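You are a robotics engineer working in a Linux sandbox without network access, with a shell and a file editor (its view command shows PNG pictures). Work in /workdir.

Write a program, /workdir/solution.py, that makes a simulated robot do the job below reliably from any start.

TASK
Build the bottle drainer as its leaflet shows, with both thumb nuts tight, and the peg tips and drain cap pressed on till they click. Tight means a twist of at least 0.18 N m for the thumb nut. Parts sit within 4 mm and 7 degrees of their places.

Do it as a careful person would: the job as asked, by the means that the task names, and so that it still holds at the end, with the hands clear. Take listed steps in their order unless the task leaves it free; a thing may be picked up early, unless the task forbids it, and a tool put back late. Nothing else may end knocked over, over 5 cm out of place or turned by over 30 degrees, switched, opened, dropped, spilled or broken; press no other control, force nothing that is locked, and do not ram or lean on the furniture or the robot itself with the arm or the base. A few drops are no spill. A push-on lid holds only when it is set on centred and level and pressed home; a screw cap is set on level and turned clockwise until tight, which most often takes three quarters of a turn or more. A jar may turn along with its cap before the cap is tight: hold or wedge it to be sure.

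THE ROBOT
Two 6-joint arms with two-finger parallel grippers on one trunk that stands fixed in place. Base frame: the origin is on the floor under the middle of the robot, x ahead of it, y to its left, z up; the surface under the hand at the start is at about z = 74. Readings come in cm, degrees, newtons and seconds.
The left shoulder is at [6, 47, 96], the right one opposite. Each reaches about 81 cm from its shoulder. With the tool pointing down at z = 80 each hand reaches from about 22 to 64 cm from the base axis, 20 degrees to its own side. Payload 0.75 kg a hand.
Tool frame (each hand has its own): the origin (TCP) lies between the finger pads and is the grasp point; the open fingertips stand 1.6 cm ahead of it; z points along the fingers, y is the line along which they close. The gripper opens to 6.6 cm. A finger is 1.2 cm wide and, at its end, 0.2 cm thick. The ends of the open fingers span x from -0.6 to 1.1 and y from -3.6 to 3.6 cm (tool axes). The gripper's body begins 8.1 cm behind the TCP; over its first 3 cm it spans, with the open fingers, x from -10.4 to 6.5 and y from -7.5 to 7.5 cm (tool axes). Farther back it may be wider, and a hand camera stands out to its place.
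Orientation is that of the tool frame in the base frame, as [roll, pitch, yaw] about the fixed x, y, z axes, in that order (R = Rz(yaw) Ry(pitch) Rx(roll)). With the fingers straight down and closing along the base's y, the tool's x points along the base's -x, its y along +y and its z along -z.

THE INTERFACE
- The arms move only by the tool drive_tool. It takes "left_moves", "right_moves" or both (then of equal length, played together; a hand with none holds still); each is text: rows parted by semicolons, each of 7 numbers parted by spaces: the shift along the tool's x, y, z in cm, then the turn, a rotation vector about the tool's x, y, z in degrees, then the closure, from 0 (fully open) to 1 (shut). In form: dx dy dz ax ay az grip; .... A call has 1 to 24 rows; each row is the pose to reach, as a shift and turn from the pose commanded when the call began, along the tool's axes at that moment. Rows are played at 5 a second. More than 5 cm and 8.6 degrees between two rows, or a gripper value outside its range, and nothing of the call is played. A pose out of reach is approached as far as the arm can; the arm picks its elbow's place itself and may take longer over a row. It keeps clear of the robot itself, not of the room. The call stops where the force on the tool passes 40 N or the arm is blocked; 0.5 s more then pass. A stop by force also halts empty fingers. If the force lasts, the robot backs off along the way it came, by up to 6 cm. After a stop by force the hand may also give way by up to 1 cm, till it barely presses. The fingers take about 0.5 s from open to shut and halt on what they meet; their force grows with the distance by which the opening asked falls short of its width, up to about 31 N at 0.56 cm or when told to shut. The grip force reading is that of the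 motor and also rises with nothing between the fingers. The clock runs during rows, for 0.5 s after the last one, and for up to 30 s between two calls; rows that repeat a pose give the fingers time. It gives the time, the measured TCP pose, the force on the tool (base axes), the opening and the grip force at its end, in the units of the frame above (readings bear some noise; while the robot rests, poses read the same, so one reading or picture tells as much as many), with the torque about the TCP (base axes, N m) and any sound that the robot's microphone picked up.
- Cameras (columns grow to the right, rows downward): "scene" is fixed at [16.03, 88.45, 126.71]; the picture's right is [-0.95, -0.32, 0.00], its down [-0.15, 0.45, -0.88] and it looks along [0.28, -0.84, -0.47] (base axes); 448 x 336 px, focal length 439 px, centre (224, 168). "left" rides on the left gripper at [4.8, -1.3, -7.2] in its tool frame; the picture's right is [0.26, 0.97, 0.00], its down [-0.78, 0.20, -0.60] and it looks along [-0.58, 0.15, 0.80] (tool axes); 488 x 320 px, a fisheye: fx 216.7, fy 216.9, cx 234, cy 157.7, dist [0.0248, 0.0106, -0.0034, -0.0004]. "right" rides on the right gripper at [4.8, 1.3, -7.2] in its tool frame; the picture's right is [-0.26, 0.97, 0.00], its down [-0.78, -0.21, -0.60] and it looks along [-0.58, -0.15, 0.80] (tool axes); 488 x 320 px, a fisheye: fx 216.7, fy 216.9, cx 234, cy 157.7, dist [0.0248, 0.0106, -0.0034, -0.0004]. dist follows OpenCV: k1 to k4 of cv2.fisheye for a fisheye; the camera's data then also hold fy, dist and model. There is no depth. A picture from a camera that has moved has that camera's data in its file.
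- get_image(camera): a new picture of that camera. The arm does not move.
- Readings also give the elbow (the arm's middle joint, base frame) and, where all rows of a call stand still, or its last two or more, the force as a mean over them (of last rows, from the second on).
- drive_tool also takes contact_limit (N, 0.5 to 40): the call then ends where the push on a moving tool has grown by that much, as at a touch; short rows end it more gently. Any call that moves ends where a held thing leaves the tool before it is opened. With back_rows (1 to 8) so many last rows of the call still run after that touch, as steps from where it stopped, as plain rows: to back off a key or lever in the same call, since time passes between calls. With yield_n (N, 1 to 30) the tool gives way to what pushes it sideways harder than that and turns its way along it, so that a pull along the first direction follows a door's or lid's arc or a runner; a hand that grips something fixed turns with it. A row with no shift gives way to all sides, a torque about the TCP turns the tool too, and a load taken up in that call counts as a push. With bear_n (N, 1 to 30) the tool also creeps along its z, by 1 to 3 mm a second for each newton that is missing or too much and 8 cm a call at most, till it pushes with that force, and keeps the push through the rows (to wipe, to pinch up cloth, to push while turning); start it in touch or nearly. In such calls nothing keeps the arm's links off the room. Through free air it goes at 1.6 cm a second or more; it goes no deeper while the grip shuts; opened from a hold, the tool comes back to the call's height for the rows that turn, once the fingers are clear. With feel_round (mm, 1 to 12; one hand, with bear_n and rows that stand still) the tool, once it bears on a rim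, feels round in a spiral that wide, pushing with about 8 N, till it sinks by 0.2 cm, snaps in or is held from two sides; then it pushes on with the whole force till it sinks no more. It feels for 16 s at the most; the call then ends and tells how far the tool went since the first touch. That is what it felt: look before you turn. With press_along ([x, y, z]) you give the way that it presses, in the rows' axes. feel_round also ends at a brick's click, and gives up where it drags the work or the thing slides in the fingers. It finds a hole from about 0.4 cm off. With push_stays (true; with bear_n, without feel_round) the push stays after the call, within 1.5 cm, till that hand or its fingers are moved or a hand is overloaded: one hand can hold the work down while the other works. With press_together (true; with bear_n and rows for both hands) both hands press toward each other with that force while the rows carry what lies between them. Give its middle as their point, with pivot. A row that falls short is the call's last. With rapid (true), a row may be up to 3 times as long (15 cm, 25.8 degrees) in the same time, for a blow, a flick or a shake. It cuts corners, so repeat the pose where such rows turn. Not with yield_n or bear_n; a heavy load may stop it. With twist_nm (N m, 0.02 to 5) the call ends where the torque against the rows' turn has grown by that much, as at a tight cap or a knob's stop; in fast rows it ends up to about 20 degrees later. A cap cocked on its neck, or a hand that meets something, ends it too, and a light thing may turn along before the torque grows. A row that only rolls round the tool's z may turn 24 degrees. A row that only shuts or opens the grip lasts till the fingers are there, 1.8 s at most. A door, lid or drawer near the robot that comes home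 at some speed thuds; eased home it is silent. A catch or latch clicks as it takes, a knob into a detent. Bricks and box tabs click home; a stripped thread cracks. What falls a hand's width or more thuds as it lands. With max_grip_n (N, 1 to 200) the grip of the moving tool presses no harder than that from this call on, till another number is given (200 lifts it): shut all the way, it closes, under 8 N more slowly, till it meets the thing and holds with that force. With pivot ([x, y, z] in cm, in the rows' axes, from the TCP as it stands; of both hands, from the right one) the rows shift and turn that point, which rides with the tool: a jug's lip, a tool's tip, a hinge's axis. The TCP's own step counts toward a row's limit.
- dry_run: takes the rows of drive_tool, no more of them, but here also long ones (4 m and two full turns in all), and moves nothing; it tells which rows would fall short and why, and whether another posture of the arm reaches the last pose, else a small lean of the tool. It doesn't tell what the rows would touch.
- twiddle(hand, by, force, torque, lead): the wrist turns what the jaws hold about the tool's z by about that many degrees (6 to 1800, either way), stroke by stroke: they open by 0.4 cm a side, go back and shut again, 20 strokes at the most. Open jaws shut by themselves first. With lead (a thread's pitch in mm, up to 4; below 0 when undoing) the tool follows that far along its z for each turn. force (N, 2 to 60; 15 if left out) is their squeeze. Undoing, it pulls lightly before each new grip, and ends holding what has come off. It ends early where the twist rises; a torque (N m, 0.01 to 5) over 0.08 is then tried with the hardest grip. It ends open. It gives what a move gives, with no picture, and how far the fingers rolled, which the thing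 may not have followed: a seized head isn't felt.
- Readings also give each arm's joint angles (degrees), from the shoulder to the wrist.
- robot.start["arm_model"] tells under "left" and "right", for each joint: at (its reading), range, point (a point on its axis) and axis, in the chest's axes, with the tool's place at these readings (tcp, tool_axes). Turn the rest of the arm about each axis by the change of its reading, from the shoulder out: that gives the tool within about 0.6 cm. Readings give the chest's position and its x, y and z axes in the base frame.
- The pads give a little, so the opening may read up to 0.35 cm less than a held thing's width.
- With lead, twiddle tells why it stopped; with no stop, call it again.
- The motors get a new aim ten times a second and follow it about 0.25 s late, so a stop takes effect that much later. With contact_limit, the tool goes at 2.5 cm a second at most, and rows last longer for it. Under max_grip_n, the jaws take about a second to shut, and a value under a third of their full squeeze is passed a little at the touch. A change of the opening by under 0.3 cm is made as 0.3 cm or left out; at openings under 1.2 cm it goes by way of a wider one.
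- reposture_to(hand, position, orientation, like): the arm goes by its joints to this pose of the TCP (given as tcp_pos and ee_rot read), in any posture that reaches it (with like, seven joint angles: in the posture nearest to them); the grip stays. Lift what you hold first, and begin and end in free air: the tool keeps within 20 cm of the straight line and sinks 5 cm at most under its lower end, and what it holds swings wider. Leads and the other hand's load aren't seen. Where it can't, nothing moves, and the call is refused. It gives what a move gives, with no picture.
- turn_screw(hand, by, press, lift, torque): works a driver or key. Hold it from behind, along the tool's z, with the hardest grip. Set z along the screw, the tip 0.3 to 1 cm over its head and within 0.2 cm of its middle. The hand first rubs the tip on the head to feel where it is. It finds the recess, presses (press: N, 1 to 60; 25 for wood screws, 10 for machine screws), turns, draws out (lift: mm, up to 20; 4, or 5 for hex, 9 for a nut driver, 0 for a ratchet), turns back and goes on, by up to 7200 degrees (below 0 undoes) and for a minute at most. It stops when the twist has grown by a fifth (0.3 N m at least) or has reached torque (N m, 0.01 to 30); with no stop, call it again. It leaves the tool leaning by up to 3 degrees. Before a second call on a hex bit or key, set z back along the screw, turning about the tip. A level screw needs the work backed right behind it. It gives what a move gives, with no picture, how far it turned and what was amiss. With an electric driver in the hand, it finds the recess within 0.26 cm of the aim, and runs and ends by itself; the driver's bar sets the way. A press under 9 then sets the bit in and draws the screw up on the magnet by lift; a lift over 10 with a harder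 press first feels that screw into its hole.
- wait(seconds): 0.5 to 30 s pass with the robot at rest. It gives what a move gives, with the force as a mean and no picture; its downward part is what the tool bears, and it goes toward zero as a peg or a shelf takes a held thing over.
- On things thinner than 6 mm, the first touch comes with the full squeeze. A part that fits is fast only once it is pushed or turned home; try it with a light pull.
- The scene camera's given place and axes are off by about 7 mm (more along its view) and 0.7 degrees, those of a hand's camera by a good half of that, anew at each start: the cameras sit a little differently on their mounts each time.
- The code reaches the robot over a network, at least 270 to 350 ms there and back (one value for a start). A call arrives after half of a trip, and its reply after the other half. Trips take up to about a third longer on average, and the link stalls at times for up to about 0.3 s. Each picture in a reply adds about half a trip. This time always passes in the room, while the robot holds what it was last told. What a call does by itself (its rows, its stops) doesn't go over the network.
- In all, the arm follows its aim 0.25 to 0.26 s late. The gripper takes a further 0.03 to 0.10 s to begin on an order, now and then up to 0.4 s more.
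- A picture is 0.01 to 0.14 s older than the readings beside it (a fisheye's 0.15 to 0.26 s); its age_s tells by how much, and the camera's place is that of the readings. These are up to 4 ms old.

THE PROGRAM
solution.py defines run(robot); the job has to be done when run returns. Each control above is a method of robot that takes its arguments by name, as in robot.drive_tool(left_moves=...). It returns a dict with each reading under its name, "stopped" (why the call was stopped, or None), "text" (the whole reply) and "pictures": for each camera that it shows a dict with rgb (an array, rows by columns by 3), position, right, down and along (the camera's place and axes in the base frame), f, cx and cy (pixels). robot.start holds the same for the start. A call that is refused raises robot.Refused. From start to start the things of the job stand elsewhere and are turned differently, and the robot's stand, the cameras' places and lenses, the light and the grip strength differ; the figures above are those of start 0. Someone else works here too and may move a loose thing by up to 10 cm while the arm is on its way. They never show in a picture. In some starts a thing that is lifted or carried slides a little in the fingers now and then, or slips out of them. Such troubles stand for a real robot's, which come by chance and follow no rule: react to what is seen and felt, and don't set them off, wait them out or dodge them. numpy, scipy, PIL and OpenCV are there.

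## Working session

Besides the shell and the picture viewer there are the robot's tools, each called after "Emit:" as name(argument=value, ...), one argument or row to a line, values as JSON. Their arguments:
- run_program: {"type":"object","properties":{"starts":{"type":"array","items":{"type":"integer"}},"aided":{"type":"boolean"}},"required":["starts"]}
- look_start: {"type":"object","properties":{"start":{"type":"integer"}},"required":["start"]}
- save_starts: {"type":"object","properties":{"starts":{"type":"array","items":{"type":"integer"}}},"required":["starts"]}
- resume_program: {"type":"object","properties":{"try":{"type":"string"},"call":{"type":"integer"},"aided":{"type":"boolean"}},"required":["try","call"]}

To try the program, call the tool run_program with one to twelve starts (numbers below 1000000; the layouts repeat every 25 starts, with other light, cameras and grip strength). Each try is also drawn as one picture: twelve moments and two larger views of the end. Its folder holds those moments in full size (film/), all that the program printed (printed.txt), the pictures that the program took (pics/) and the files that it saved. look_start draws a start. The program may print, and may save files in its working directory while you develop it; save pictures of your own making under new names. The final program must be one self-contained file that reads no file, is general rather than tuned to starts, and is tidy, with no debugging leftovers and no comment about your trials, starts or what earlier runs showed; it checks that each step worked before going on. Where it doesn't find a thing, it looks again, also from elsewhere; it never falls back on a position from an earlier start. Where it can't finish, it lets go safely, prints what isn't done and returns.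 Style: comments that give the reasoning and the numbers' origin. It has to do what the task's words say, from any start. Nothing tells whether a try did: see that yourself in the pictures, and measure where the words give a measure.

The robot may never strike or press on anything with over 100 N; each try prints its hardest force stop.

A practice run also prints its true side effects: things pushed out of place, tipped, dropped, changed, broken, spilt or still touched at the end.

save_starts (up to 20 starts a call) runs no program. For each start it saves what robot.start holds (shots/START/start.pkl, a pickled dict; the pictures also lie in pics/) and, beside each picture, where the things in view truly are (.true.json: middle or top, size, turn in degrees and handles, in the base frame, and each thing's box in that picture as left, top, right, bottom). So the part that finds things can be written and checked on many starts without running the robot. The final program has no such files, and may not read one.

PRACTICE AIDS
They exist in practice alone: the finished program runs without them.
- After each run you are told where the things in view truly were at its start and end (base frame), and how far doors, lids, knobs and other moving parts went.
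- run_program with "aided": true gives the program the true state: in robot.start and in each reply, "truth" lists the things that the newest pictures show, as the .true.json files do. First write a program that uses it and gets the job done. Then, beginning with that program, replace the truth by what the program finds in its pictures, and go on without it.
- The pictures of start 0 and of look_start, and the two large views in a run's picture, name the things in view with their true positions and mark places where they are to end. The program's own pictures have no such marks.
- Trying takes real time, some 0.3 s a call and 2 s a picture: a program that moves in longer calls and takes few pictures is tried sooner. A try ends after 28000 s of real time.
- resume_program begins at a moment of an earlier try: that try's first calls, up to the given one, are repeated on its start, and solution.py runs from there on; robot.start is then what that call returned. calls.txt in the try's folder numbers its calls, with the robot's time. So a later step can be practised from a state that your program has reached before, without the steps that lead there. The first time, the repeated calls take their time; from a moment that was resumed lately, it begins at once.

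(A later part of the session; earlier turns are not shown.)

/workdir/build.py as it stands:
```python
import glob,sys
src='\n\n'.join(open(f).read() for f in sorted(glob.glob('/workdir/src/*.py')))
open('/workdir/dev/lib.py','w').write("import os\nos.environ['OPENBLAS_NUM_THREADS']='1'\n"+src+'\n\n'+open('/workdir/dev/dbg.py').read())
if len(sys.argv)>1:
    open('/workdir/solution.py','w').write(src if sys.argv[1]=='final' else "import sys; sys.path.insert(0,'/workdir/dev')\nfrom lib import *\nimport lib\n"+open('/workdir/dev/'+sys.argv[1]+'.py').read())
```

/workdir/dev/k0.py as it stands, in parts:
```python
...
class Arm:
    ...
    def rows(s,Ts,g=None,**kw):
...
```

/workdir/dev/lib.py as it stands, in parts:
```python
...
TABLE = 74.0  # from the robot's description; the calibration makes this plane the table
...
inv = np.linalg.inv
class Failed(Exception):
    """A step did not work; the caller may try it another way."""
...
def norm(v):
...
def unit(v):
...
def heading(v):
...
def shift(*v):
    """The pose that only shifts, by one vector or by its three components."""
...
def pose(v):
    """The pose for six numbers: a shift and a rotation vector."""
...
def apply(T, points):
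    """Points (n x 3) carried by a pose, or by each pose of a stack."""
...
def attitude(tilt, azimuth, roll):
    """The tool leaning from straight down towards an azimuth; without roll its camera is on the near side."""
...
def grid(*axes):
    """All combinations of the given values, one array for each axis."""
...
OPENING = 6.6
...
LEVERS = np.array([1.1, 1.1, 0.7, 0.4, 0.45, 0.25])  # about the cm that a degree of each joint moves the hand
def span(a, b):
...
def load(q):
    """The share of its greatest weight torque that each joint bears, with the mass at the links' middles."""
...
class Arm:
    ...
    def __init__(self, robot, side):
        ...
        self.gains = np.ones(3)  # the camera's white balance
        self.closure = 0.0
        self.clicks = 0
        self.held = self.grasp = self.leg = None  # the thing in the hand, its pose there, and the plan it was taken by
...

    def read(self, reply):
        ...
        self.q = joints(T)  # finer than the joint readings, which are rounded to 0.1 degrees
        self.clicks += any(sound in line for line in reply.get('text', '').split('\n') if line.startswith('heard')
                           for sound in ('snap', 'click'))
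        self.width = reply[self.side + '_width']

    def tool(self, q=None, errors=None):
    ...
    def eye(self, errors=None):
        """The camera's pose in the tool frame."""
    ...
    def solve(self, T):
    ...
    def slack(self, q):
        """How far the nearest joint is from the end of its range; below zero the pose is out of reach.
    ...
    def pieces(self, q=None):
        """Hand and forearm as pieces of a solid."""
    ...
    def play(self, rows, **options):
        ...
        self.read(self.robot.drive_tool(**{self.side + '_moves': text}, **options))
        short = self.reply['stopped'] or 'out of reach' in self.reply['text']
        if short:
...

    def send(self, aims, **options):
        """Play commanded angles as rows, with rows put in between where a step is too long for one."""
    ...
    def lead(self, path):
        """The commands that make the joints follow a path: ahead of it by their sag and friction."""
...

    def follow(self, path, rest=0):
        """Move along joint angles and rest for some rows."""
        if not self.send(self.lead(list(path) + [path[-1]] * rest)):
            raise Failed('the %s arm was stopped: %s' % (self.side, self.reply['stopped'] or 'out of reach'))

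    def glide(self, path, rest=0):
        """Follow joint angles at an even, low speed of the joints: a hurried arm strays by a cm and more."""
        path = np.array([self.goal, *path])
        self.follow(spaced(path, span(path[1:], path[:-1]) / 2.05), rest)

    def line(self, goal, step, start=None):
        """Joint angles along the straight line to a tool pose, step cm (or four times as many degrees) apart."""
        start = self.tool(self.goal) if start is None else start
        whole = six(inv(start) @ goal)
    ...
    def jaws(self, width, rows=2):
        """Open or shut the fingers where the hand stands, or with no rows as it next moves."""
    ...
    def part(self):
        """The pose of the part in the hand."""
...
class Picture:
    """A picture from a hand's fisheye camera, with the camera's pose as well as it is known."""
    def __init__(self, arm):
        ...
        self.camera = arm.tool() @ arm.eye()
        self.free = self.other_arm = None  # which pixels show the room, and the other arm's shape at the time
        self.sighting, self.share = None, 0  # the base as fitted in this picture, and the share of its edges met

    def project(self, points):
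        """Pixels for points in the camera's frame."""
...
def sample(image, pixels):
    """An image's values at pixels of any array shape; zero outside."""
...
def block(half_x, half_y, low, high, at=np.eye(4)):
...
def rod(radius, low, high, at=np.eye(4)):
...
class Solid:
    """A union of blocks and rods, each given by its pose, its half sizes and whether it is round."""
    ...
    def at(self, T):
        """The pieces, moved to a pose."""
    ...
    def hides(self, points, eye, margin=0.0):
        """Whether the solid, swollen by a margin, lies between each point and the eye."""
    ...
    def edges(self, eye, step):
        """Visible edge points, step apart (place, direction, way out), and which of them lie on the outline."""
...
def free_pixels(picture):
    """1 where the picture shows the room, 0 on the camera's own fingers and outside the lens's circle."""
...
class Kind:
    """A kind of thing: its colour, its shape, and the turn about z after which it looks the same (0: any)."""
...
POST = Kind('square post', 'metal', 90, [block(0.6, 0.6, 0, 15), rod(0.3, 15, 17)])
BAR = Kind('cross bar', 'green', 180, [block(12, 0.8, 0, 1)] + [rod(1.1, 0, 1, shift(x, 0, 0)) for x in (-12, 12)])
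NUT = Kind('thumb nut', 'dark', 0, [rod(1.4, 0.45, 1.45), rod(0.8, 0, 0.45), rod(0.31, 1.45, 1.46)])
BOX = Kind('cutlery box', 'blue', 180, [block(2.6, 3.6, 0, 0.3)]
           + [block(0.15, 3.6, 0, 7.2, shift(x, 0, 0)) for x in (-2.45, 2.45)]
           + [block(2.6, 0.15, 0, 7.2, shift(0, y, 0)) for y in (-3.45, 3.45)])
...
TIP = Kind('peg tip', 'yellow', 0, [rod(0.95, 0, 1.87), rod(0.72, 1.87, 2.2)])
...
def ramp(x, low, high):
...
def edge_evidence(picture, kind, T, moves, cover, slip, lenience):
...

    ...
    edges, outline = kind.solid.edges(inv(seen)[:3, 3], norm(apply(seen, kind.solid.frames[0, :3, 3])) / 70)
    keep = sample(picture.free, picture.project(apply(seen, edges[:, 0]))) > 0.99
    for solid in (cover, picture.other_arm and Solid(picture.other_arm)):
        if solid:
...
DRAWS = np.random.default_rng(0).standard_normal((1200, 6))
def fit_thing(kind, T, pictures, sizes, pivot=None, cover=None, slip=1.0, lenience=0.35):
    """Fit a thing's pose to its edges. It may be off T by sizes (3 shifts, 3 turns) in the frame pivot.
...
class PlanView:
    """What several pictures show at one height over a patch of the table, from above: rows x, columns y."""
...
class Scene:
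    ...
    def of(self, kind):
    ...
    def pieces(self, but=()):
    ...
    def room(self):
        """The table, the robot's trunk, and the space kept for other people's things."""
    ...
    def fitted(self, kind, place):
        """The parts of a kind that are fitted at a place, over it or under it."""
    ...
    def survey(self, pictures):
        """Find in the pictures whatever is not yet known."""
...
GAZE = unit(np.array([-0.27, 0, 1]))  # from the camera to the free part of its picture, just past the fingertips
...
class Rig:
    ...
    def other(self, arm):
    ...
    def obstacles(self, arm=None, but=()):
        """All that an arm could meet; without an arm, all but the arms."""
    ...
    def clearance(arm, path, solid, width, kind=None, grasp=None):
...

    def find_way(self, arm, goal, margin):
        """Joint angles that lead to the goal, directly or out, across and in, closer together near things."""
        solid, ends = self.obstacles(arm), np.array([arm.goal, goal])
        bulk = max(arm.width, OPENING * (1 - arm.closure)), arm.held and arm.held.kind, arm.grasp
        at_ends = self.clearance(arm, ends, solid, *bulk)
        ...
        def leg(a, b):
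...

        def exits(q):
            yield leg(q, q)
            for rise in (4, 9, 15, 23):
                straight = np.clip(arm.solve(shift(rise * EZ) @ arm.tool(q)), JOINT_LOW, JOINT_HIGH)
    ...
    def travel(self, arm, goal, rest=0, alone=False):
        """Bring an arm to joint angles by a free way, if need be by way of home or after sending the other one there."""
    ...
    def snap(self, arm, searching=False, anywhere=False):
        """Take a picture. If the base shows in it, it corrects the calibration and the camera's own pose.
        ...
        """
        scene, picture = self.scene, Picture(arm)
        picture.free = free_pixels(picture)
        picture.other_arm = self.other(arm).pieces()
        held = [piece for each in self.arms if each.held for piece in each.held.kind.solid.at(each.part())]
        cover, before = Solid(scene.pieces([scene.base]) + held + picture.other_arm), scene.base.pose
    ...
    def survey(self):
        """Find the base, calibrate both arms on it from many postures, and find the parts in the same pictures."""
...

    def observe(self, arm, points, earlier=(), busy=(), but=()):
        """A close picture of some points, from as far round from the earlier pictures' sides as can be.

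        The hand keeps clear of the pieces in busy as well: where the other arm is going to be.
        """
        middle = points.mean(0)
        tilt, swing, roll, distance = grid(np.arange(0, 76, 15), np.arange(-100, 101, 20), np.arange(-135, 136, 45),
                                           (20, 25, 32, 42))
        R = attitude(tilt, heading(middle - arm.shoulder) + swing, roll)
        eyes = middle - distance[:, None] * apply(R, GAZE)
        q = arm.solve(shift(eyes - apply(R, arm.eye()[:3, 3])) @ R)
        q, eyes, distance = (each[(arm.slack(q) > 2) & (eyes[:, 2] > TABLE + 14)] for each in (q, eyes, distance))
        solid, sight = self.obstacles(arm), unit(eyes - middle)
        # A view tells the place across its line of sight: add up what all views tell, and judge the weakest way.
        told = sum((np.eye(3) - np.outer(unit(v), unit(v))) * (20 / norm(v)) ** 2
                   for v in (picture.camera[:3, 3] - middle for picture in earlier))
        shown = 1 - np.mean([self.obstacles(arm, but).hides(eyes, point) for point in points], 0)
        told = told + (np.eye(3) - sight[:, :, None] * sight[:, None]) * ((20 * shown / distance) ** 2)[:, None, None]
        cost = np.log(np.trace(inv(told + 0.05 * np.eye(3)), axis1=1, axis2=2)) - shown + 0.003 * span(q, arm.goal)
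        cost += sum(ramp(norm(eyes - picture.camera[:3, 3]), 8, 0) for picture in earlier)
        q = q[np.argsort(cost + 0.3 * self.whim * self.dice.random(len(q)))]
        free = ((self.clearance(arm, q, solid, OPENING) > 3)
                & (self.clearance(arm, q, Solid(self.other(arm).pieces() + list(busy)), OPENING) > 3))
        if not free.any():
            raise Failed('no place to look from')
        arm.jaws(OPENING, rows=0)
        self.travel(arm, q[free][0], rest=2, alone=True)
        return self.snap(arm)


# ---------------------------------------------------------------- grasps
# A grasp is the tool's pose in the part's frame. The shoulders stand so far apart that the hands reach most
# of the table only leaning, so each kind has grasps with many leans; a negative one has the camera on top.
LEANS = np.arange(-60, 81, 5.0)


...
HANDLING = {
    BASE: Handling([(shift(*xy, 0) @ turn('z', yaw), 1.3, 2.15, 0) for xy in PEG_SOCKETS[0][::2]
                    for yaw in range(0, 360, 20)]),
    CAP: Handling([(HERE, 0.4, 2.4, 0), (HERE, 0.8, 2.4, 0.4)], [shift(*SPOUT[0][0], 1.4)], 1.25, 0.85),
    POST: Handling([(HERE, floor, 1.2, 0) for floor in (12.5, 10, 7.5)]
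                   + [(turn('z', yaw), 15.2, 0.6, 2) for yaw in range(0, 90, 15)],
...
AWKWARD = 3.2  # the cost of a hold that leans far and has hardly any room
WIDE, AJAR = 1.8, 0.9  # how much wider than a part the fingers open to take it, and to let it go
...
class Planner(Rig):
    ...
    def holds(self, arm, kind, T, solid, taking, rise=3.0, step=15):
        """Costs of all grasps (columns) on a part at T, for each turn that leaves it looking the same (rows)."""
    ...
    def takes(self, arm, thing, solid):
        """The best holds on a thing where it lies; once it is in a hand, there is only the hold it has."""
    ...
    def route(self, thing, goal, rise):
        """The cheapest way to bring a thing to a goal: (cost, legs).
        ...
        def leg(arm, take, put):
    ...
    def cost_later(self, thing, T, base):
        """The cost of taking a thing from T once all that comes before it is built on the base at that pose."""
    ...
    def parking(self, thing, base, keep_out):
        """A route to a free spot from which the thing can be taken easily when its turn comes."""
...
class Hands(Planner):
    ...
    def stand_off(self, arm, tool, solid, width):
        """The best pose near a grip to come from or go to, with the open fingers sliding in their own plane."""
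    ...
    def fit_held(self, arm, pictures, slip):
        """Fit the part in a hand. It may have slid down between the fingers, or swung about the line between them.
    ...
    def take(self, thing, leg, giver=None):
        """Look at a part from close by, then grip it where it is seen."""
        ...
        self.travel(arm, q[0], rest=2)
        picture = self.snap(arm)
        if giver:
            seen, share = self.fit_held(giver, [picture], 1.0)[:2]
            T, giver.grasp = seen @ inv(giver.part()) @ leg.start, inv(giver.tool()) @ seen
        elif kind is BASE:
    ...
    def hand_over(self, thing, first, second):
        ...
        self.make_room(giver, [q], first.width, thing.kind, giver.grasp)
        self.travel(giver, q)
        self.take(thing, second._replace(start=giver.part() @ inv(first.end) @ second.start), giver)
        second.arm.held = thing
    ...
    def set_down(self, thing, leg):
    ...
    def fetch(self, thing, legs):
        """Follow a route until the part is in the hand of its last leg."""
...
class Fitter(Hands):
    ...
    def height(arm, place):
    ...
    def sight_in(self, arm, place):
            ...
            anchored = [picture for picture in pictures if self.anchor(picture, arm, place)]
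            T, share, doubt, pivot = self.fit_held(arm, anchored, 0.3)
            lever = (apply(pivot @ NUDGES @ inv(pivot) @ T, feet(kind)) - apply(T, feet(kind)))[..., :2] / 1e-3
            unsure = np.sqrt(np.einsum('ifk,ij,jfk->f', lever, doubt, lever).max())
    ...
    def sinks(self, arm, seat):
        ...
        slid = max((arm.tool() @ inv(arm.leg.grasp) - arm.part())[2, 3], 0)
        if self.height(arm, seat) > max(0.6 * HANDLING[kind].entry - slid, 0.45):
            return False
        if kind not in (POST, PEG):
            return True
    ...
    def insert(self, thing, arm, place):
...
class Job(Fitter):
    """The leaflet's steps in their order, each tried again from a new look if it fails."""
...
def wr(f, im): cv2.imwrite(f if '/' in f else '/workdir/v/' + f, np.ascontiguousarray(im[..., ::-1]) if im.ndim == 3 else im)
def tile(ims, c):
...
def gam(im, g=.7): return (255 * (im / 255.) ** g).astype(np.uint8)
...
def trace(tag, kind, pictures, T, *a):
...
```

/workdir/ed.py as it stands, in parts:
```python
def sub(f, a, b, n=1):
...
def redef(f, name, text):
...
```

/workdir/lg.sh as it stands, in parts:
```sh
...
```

View /workdir/v/a.png

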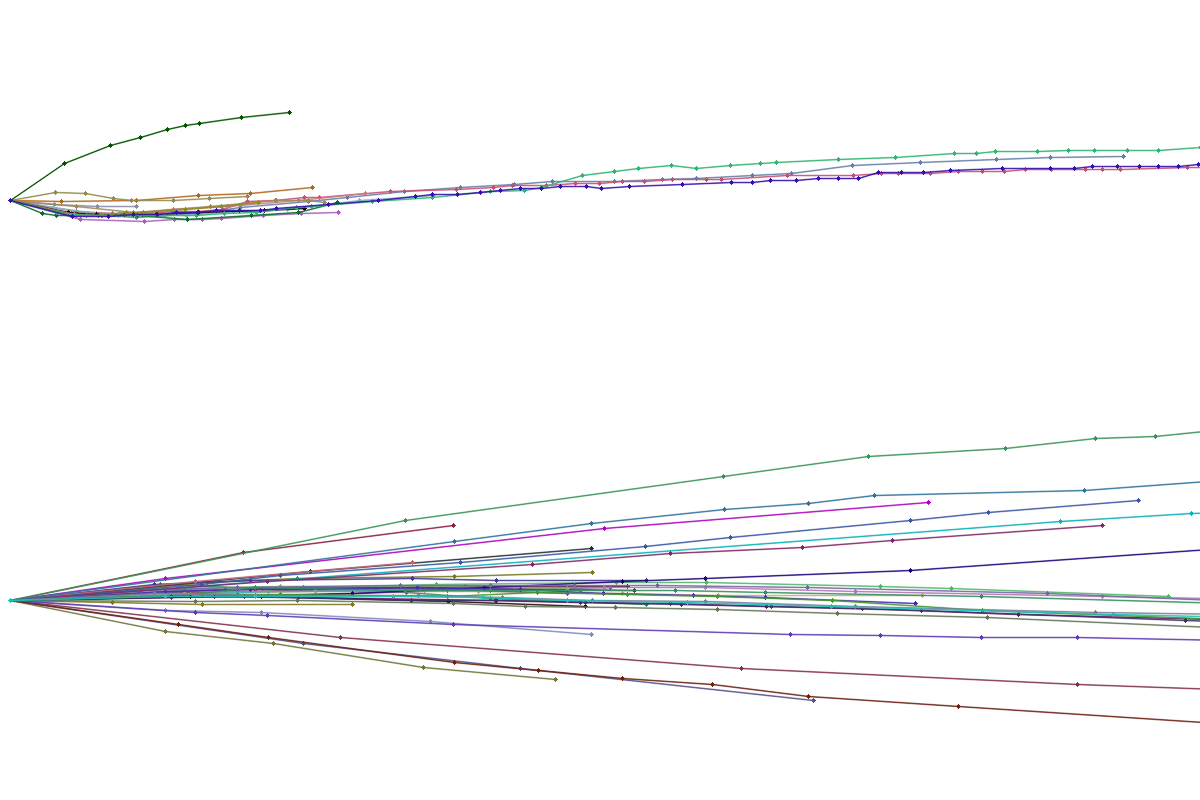

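```bash
cd /workdir && cat > /tmp/p.py <<'E'
from ed import *
sub('b','''        self.clicks += any(sound in line for line in reply.get('text', '').split('\\n') if line.startswith('heard')
                           for sound in ('snap', 'click'))
''','')
sub('b','''        short = self.reply['stopped']''','''        self.clicks += any(sound in line for line in self.reply['text'].split('\\n') if line.startswith('heard')
                           for sound in ('snap', 'click'))
        short = self.reply['stopped']''')
redef('b','follow','''
    def follow(self, path, rest=0):
        """Move along joint angles and rest for some rows.

        A joint that keeps its lead creeps on by 0.06 cm a second, so a longer rest ends with the lead taken off.
        """
        aims = self.lead(list(path) + [path[-1]] * rest)
        if rest > 1:
            self.way = np.zeros(6)
            aims += self.lead(path[-1:])
        if not self.send(aims):
            raise Failed('the %s arm was stopped: %s' % (self.side, self.reply['stopped'] or 'out of reach'))
''')
sub('b','''        self.closure = 0.0
''','''        self.view = None  # a picture with the fingers open, which tells what the camera can see
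        self.closure = 0.0
''')
sub('c','''        self.free = self.other_arm = None  # which pixels show the room, and the other arm's shape at the time
''','''        self.free = None  # which pixels show the room
        self.other_arm = self.other_q = None  # the other arm's shape and angles at the time
''')
sub('h','''        scene, picture = self.scene, Picture(arm)
        picture.free = free_pixels(picture)
        picture.other_arm = self.other(arm).pieces()
''','''        latest = max((each.reply for each in self.arms), key=lambda reply: reply['t'])
        for each in self.arms:
            each.read(latest)
        scene, picture = self.scene, Picture(arm)
        picture.free = free_pixels(picture)
        picture.other_arm, picture.other_q = self.other(arm).pieces(), self.other(arm).q
        if arm.closure == 0:
            arm.view = picture
''')
redef('h','observe','''
    def observe(self, arm, points, earlier=(), busy=(), but=()):
        """A close picture of some points, from as far round from the earlier pictures' sides as can be.

        The hand keeps clear of the pieces in busy as well: where the other arm is going to be.
        """
        def told(cameras, like, open_view=1):
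            """A view tells a point's place across its line of sight, if 1.5 cm all round the point are in the picture."""
            around = (points + 1.5 * np.r_[np.eye(3), -np.eye(3)][:, None]).reshape(-1, 3)
            free = sample(like.free, like.project(apply(inv(cameras), around))).reshape(len(cameras), 6, -1)
            sight = cameras[:, None, :3, 3] - points
            across = np.eye(3) - unit(sight)[..., None] * unit(sight)[..., None, :]
            return across * (open_view * free.mean(1) * 20 / np.maximum(norm(sight), 10))[..., None, None] ** 2

        middle = points.mean(0)
        tilt, swing, roll, distance = grid(np.arange(0, 76, 15), np.arange(-100, 101, 20), np.arange(-135, 136, 45),
                                           (20, 25, 32, 42))
        R = attitude(tilt, heading(middle - arm.shoulder) + swing, roll)
        tools = shift(middle - distance[:, None] * apply(R, GAZE) - apply(R, arm.eye()[:3, 3])) @ R
        q, cameras = arm.solve(tools), tools @ arm.eye()
        q, cameras = (each[(arm.slack(q) > 2) & (cameras[:, 2, 3] > TABLE + 14)] for each in (q, cameras))
        eyes, solid = cameras[:, :3, 3], self.obstacles(arm)
        shown = np.transpose([~self.obstacles(arm, but).hides(eyes, point) for point in points])
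        known = told(cameras, arm.view, shown) + sum(told(picture.camera[None], picture) for picture in earlier)
        cost = (np.log(np.trace(inv(known + 0.05 * np.eye(3)), axis1=2, axis2=3)) - shown).mean(1)
        cost += 0.003 * span(q, arm.goal) + sum(ramp(norm(eyes - picture.camera[:3, 3]), 8, 0) for picture in earlier)
        q = q[np.argsort(cost + 0.3 * self.whim * self.dice.random(len(q)))]
        free = ((self.clearance(arm, q, solid, OPENING) > 3)
                & (self.clearance(arm, q, Solid(self.other(arm).pieces() + list(busy)), OPENING) > 3))
        if not free.any():
            raise Failed('no place to look from')
        arm.jaws(OPENING, rows=0)
        self.travel(arm, q[free][0], rest=2, alone=True)
        return self.snap(arm)
''')
sub('k','''            T, share, doubt, pivot = self.fit_held(arm, anchored, 0.3)
''','''            for picture in anchored:  # allow for how far the part has crept since
                then = picture.q if picture.arm is arm else picture.other_q
                picture.camera = arm.tool() @ inv(arm.tool(then)) @ picture.camera
            T, share, doubt, pivot = self.fit_held(arm, anchored, 0.3)
''')
sub('j','''        picture = self.snap(arm)
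        if giver:
            seen, share = self.fit_held(giver, [picture], 1.0)[:2]
            T, giver.grasp = seen @ inv(giver.part()) @ leg.start, inv(giver.tool()) @ seen''','''        offered, picture = giver and giver.part(), self.snap(arm)
        if giver:
            seen, share = self.fit_held(giver, [picture], 1.0)[:2]
            T, giver.grasp = seen @ inv(offered) @ leg.start, inv(giver.tool()) @ seen''')
sub('j','''        self.travel(giver, q)
''','''        self.travel(giver, q, rest=2)
''')
sub('f','''    keep = sample(picture.free, picture.project(apply(seen, edges[:, 0]))) > 0.99
''','''    points = apply(seen, edges[:, 0])
    keep = (sample(picture.free, picture.project(points)) > 0.99) & (norm(points) > 4)  # nearer, small errors loom large
''')
E
PYTHONPATH=. python /tmp/p.py && python build.py e8 && cat > /tmp/p.py <<'E'
import sys,glob,re; sys.path.insert(0,'dev')
from lib import *
out=[]
for r in sorted(glob.glob('runs/01[567]_start??')):
    p=0; s=''
    for l in open(r+'/out.txt'):
        if '=====' in l: p='cross bar' in l
        elif p and 'press 7' in l: s+=' %.2f'%float(l.strip().rstrip(']').split()[-1])
        elif p and ' done ' in l: s+='|'
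        elif p and ' sight ' in l and '015' not in r: out.append((r,re.search(r'#(\d+)',l)[1]))
    print(r[-2:]+':'+s,end='  ')
print()
ends=[rod(1.1, 0, 1, shift(x, 0, 0)) for x in (-12, 12)]
M={'.8':[block(12,.8,0,1)],'.7':[block(12,.7,0,1)],'r1':[block(12,.8,.2,.8),block(12,.6,0,1)],'r2':[block(12,.8,.3,.7),block(12,.55,0,1)],'.73/.93':[block(12,.73,.07,.93)],'.75/.95':[block(12,.75,.05,.95)]}
R={k:[] for k in M}
for r,n in out[::2]:
    tag,kind,pics,T=pickle.load(open(f'{r}/tr/{n}.pkl','rb'))
    for k in M: R[k].append(fit_thing(Kind('b','green',180,M[k]+ends),T,pics,(.15,.15,.15,1,1,.5),slip=.3)[1])
print({k:round(np.mean(v),3) for k,v in R.items()})
E
python /tmp/p.py
```

```text
47: 0.10|  48: 0.16|  49:  50: -0.32|  51: -0.28|  52: -0.05|  53:  54: -0.50|  55: 0.03|  56: -0.25|  57: -0.01|  58: -0.22|  59: -0.10|  60: 0.03|  61: -0.27|  62: -0.08|  63: -0.13|  64: 0.08||  65: -0.13|  66: -0.04|  67:  68: -0.20|  69: -0.29|  70: 0.81 -1.45||  71: -0.64|  72: -0.25|  73: 0.56|| -0.27|  74: -0.50|  85: -0.22|  90: 0.14|  
{'.8': np.float64(0.566), '.7': np.float64(0.667), 'r1': np.float64(0.69), 'r2': np.float64(0.64), '.73/.93': np.float64(0.69), '.75/.95': np.float64(0.685)}
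```

```bash
cd /workdir && cat t3.py | head -50; cat > /tmp/p.py <<'E'
import sys,glob,re; sys.path.insert(0,'dev')
from lib import *
arms,sc=pickle.load(open('runs/017_start69/fail1319.pkl','rb'))
J=Job.__new__(Job); J.scene=sc; J.arms=arms; J.whim=0; J.dice=np.random.default_rng(0)
t,=[t for t in sc.of(TIP) if t.place is None]; print(t.pose[:3,3], sc.leaflet[:3,3], heading(sc.leaflet[:3,0]), sc.mat[:3,3])
a=arms[0]; c,P=J.takes(a,t,J.obstacles(but=[t])); print(c)
place=[p for p in HANDLING[TIP].places if not sc.fitted(TIP,p)][0]
cost,legs=J.route(t,sc.base.pose@place,3.1); leg=legs[0]; tool=leg.start@leg.grasp; w=leg.width+WIDE
off=J.stand_off(a,tool,J.obstacles(),w); print(tool,off[:3,3])
q=a.solve(np.array([tool,off])); print(q,a.slack(q),J.clearance(a,q,J.obstacles(),w),J.clearance(a,q,J.obstacles(),OPENING),a.width)
E
python /tmp/p.py
```

```text
# offline run of the job's planning, with ways, on the saved surveys
import sys; sys.path.insert(0,'dev')
import lib,traceback
from lib import *
lib.say=lib.print=lambda *a: None
class Dry(Job):
    def snap(s,arm,searching=False): 
        p=Picture.__new__(Picture); p.camera=arm.tool()@arm.eye(); p.share=1; return p
    def settle(s,p): pass
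    def look_again(s,near): pass
    def stroke(s,nut):
        arm,tools=Job.stroke(s,nut); out.append('r%s%d/%d'%(arm.side[0],4*len(tools),between(tools[0,:3,2],-EZ))); arm.w=2.7; arm.n=0; return arm,tools
    def take(s,thing,leg,giver=None):
        leg.arm.w=leg.width-.1; out.append({BASE:'|B'}.get(thing.kind,'' if thing.kind is s.kind else '|'+thing.kind.name.split()[-1][:3]+' ')+'>'*bool(giver)+legs_text([leg])+('_' if leg.end[2,3]<74.1 else '')+(str(leg.end[:2,3].round()) if thing.kind is BASE else '')); s.kind=thing.kind
        Job.take(s,thing,leg,giver)
    def insist(s,step,*a):
        def f(*a):
            try: step(*a)
            except Failed as e:
                if not s.whim: out.append('**%s %s**'%(e,[f.name for f in traceback.extract_tb(e.__traceback__)[1:]])); keep((s.arms,s.scene),'v/fail%d.pkl'%layout)
                raise
        return Job.insist(s,f,*a)
def follow(a,path,rest=0):
    if a.slack(np.array(path)).min()<-2.5: raise Failed('slack %.0f'%a.slack(np.array(path)).min())
    a.q=a.goal=path[-1]
def jaws(a,w,rows=2): a.closure=float(np.clip(1-w/OPENING,0,1)); a.width=min(w or a.w,6.6)
def work(a,*q): a.n+=a.closure==1; return (a.n>20)*1.
Arm.work=work; Arm.follow=follow; Arm.jaws=jaws; Arm.play=lambda *a:None; Arm.strain=lambda a,*r:setattr(a,"clicks",1) or 0
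lib.fit_thing=lambda kind,T,*a,**k:(T,1,np.eye(6)*1e-4); lib.trace=lib.true_off=lambda *a:None
for s in eval(sys.argv[1]):
    arms,S,st,sc=pickle.load(open(f'v/survey{s}.pkl','rb')); t0=time.process_time(); layout=s
    P=Dry.__new__(Dry); P.arms=arms; P.scene=sc; P.stands=st; P.whim=0; P.dice=np.random.default_rng(1); P.kind=None; P.undone=[]; P.robot=type('R',(),{'Refused':ZeroDivisionError}); sc.missing=[]
    for t in sc.things: t.origin=t.pose
    sc.mat=sc.mat.copy()
    for a in arms: a.goal=a.q=P.home(a); a.held=a.grasp=None; a.closure=0
    out=['%d: %s %d'%(s,sc.base.pose[:2,3].round(),heading(sc.base.pose[:3,0]))]
    try: P.build()
    except Failed as e: out.append('GAVE UP')
    out+=P.undone
    print(' '.join(out).replace('.',''),'%.0fs'%(time.process_time()-t0),flush=True)
import resource; print('mem',resource.getrusage(0).ru_maxrss//1024)
[70.3  27.79 74.  ] [71.88  4.09 74.  ] 1.0 [49.48 14.99 74.  ]
[ inf  inf  inf  inf  inf  inf  inf 2.54  inf  inf  inf  inf  inf  inf  inf  inf  inf 4.7   inf  inf  inf 3.1   inf  inf  inf  inf  inf  inf  inf]
[[ 0.73 -0.59  0.34 70.06]
 [-0.53 -0.81 -0.25 27.96]
 [ 0.42 -0.   -0.91 76.32]
 [ 0.    0.    0.    1.  ]] [70.34 27.76 80.31]
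[[ -12.28   66.97   37.88  -17.71   52.79 -155.91]
 [ -12.38   64.63   34.79  -16.89   58.08 -157.38]] [2.03 1.79] [0.04 0.26] [0.04 0.26] 3.67
```

```bash
cd /workdir && cat > /tmp/p.py <<'E'
from ed import *
sub('e','block(12, 0.8, 0, 1)','block(12, 0.74, 0.06, 0.94)')
sub('k','''        if self.height(arm, seat) > max(0.6 * HANDLING[kind].entry - slid, 0.45):
            return False
''','''        highest = 0.35 if kind is BAR else max(0.6 * HANDLING[kind].entry - slid, 0.45)  # one end up lifts the bar 0.5
        if not -1 < self.height(arm, seat) < highest:
            return False
''')
sub('h','''    def find_way(self, arm, goal, margin):
        """Joint angles that lead to the goal, directly or out, across and in, closer together near things."""
        solid, ends = self.obstacles(arm), np.array([arm.goal, goal])
''','''    def find_way(self, arm, goal, margin):
        """Joint angles that lead to the goal, directly or out, across and in, closer together near things."""
        solid, ends = self.obstacles(arm), np.array([arm.goal, goal])
''')
sub('h','''        def exits(q):
            yield leg(q, q)
''','''        def wriggle(way):
            """Steps of 1 cm out of a nook, each to where there is most room and height."""
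            for count in range(1, 37):
                q = way[-1, :6] + unit(DRAWS[count * 25:][:100]) / LEVERS
                merit = self.clearance(arm, q, solid, *bulk) + 0.1 * arm.tool(q)[:, 2, 3] + np.minimum(arm.slack(q), 0)
                if (step := leg(way[-1, :6], q[merit.argmax()])) is None:
                    return
                way = np.r_[way, step[1:]]
                if count % 12 == 0:
                    yield way

        def exits(q):
            yield leg(q, q)
            if margin < 1:
                yield from wriggle(leg(q, q))
''')
E
PYTHONPATH=. python /tmp/p.py && python build.py e8 && cat > /tmp/p.py <<'E'
import sys,glob,re; sys.path.insert(0,'dev')
from lib import *
for f in (1319,1335,1351,1367):
    arms,sc=pickle.load(open(f'runs/017_start69/fail{f}.pkl','rb'))
    J=Job.__new__(Job); J.scene=sc; J.arms=arms; J.whim=0; J.dice=np.random.default_rng(0)
    t,=[t for t in sc.of(TIP) if t.place is None]
    a=arms[0]
    place=[p for p in HANDLING[TIP].places if not sc.fitted(TIP,p)][0]
    cost,legs=J.route(t,sc.base.pose@place,3.1); leg=legs[0]; tool=leg.start@leg.grasp; w=leg.width+WIDE
    off=J.stand_off(a,tool,J.obstacles(),w); a.width=w
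    q=a.solve(np.array([tool,off])); print(legs_text(legs),cost,J.clearance(a,q,J.obstacles(),w),[ (x.kind.name,c[0]) for x in sc.things if (c:=J.clearance(a,q[1:],Solid(x.kind.solid.at(x.pose)),w))<1],J.clearance(a,q,Solid(sc.room()[-1:]),w))
    for m in (.6,.15):
        t0=time.time(); way=J.find_way(a,q[1],m); print(m,None if way is None else J.clearance(a,way,J.obstacles(),w),'%.1f'%(time.time()-t0))
print(J.cost_later(t,t.pose,sc.base.pose))
J=pickle.load(open('runs/017_start69/survey.pkl','rb')); sc=J.scene
for t in sc.of(TIP)+sc.of(NUT)+sc.of(BOX): print(t.pose[:2,3],J.cost_later(t,t.pose,sc.base.pose), min(J.holds(a,t.kind,t.pose,J.obstacles(but=[t]),True)[0].min() for a in J.arms))
E
python /tmp/p.py | ./lg.sh
```

```text
L25 3.4169761902007623 [.04 .34] [('square post', np.float64(.7783288412550124)), ('cross bar', np.float64(.339812774961628))] [1.49 1.98]
0.6 [4. 4. 4. 4. 4. 4. 4. 4. 4. 4. 4. 4. 4. 4. 4. 4. 4. 4. 4. 3.43 2.83 2.68 2.71 3.12 3.46 2.17 1.72 1.49 1.31 .9 .34] 1.0
0.15 [4. 4. 4. 4. 4. 4. 4. 4. 4. 4. 4. 4. 4. 4. 4. 4. 4. 4. 4. 3.43 2.83 2.68 2.71 3.12 3.46 2.17 1.72 1.49 1.31 .9 .34] 1.0
L25 3.443641337055979 [.09 .22] [('square post', np.float64(.7622015424928947)), ('cross bar', np.float64(.22030246651896768))] [1.42 1.94]
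0.6 [4. 4. 4. 4. 4. 4. 4. 4. 4. 4. 4. 4. 4. 4. 4. 4. 4. 4. 3.32 2.29 1.73 1.34 1.15 1.1 1.13 1.23 1.5 2.06 2.57 1.69 1.49 1.37 1.32 1.27 .79 .22] 1.0
0.15 [4. 4. 4. 4. 4. 4. 4. 4. 4. 4. 4. 4. 4. 4. 4. 4. 4. 4. 3.32 2.29 1.73 1.34 1.15 1.1 1.13 1.23 1.5 2.06 2.57 1.69 1.49 1.37 1.32 1.27 .79 .22] 1.0
L25 2.9447060074922713 [.01 .3] [('square post', np.float64(.8691238026788621)), ('cross bar', np.float64(.3047790982015224))] [.01 .78]
0.6 [4. 4. 4. 4. 4. 4. 4. 4. 4. 4. 4. 4. 4. 4. 4. 4. 4. 2.91 1.97 1.42 1.11 .92 .82 .79 .84 .91 1. 1.22 1.57 1.33 1.18 1.09 1.16 1.2 1.06 .89 .69 .3] .9
0.15 [4. 4. 4. 4. 4. 4. 4. 4. 4. 4. 4. 4. 4. 4. 4. 4. 4. 2.91 1.97 1.42 1.11 .92 .82 .79 .84 .91 1. 1.22 1.57 1.33 1.18 1.09 1.16 1.2 1.06 .89 .69 .3] .9
L25 3.473648003625538 [.07 .22] [('square post', np.float64(.7662249808832167)), ('cross bar', np.float64(.2171968239833757))] [1.42 1.95]
0.6 [4. 4. 4. 4. 4. 4. 4. 4. 4. 4. 4. 4. 4. 4. 4. 4. 4. 4. 3.96 2.67 1.96 1.48 1.23 1.14 1.17 1.29 1.52 2.01 2.37 1.66 1.45 1.39 1.35 1.25 .78 .22] 1.1
0.15 [4. 4. 4. 4. 4. 4. 4. 4. 4. 4. 4. 4. 4. 4. 4. 4. 4. 4. 3.96 2.67 1.96 1.48 1.23 1.14 1.17 1.29 1.52 2.01 2.37 1.66 1.45 1.39 1.35 1.25 .78 .22] 1.1
2.596208683650895
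[44.31 49.88] .5425733040952473 .5425733040952473
[70.3 27.79] inf 1.0867189310964667
[30.07 31.15] .6003719555479602 .6003719555479602
[38.11 -14.59] .5274231027503551 .5274231027503551
[30.02 -9.14] .5471036489382457 .5471036489382457
[38.75 -6.49] .5867202648497036 .5867202648497036
[44.27 37.43] .2606208236344656 .2606208236344656
```

```bash
cd /workdir && cat > /tmp/p.py <<'E'
from ed import *
redef('j','bring_forward','''
    def bring_forward(self):
        """Move the small parts that the finished rail would cut off, or make much harder to take."""
        base = self.scene.base.pose
        for thing in self.scene.of(NUT) + self.scene.of(BOX) + self.scene.of(TIP):
            now = min(AWKWARD, *(self.takes(arm, thing, self.obstacles(but=[thing]))[0].min() for arm in self.arms))
            if self.cost_later(thing, thing.pose, base) > now + 1.2 and (legs := self.parking(thing, base, ())):
                self.set_down(thing, self.fetch(thing, legs))
''')
E
PYTHONPATH=. python /tmp/p.py && python build.py e8; grep -h "FAILED\|Trace" runs/017_start10??/out.txt | cut -c1-150; cat > t41.py <<'E'
import sys,glob,re; sys.path.insert(0,'dev')
from lib import *
ims=[]
for s in (1001,1007,1013,1019):
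    for n in (0,3,6,9,10,13):
        try: kind,pics,sc,near,arms=pickle.load(open(f'runs/017_start{s}/drop{n}.pkl','rb'))
        except FileNotFoundError: continue
        PlanView.CELL=.15; v=PlanView(pics,near,np.array((18,18)),1.2)
        x=np.where(v.seen[...,None],v.rgb,np.nan); im=gam(np.nan_to_num(np.nanmedian(x,0)))
        cv2.putText(im,f'{s} {n} {kind.name}',(3,14),0,.45,(255,0,0),1); ims.append(im)
wr('a.png',tile(ims,6))
E
python t41.py 2>/dev/null
```

```text
[86 214s c18] FAILED 0 the thumb nut is not where it was
[145 379s c21] FAILED 3 the thumb nut is not where it was
[422 1126s c31] FAILED 15 the cross bar was not gripped
[357 941s c29] FAILED 11 the cutlery box is not where it was
```

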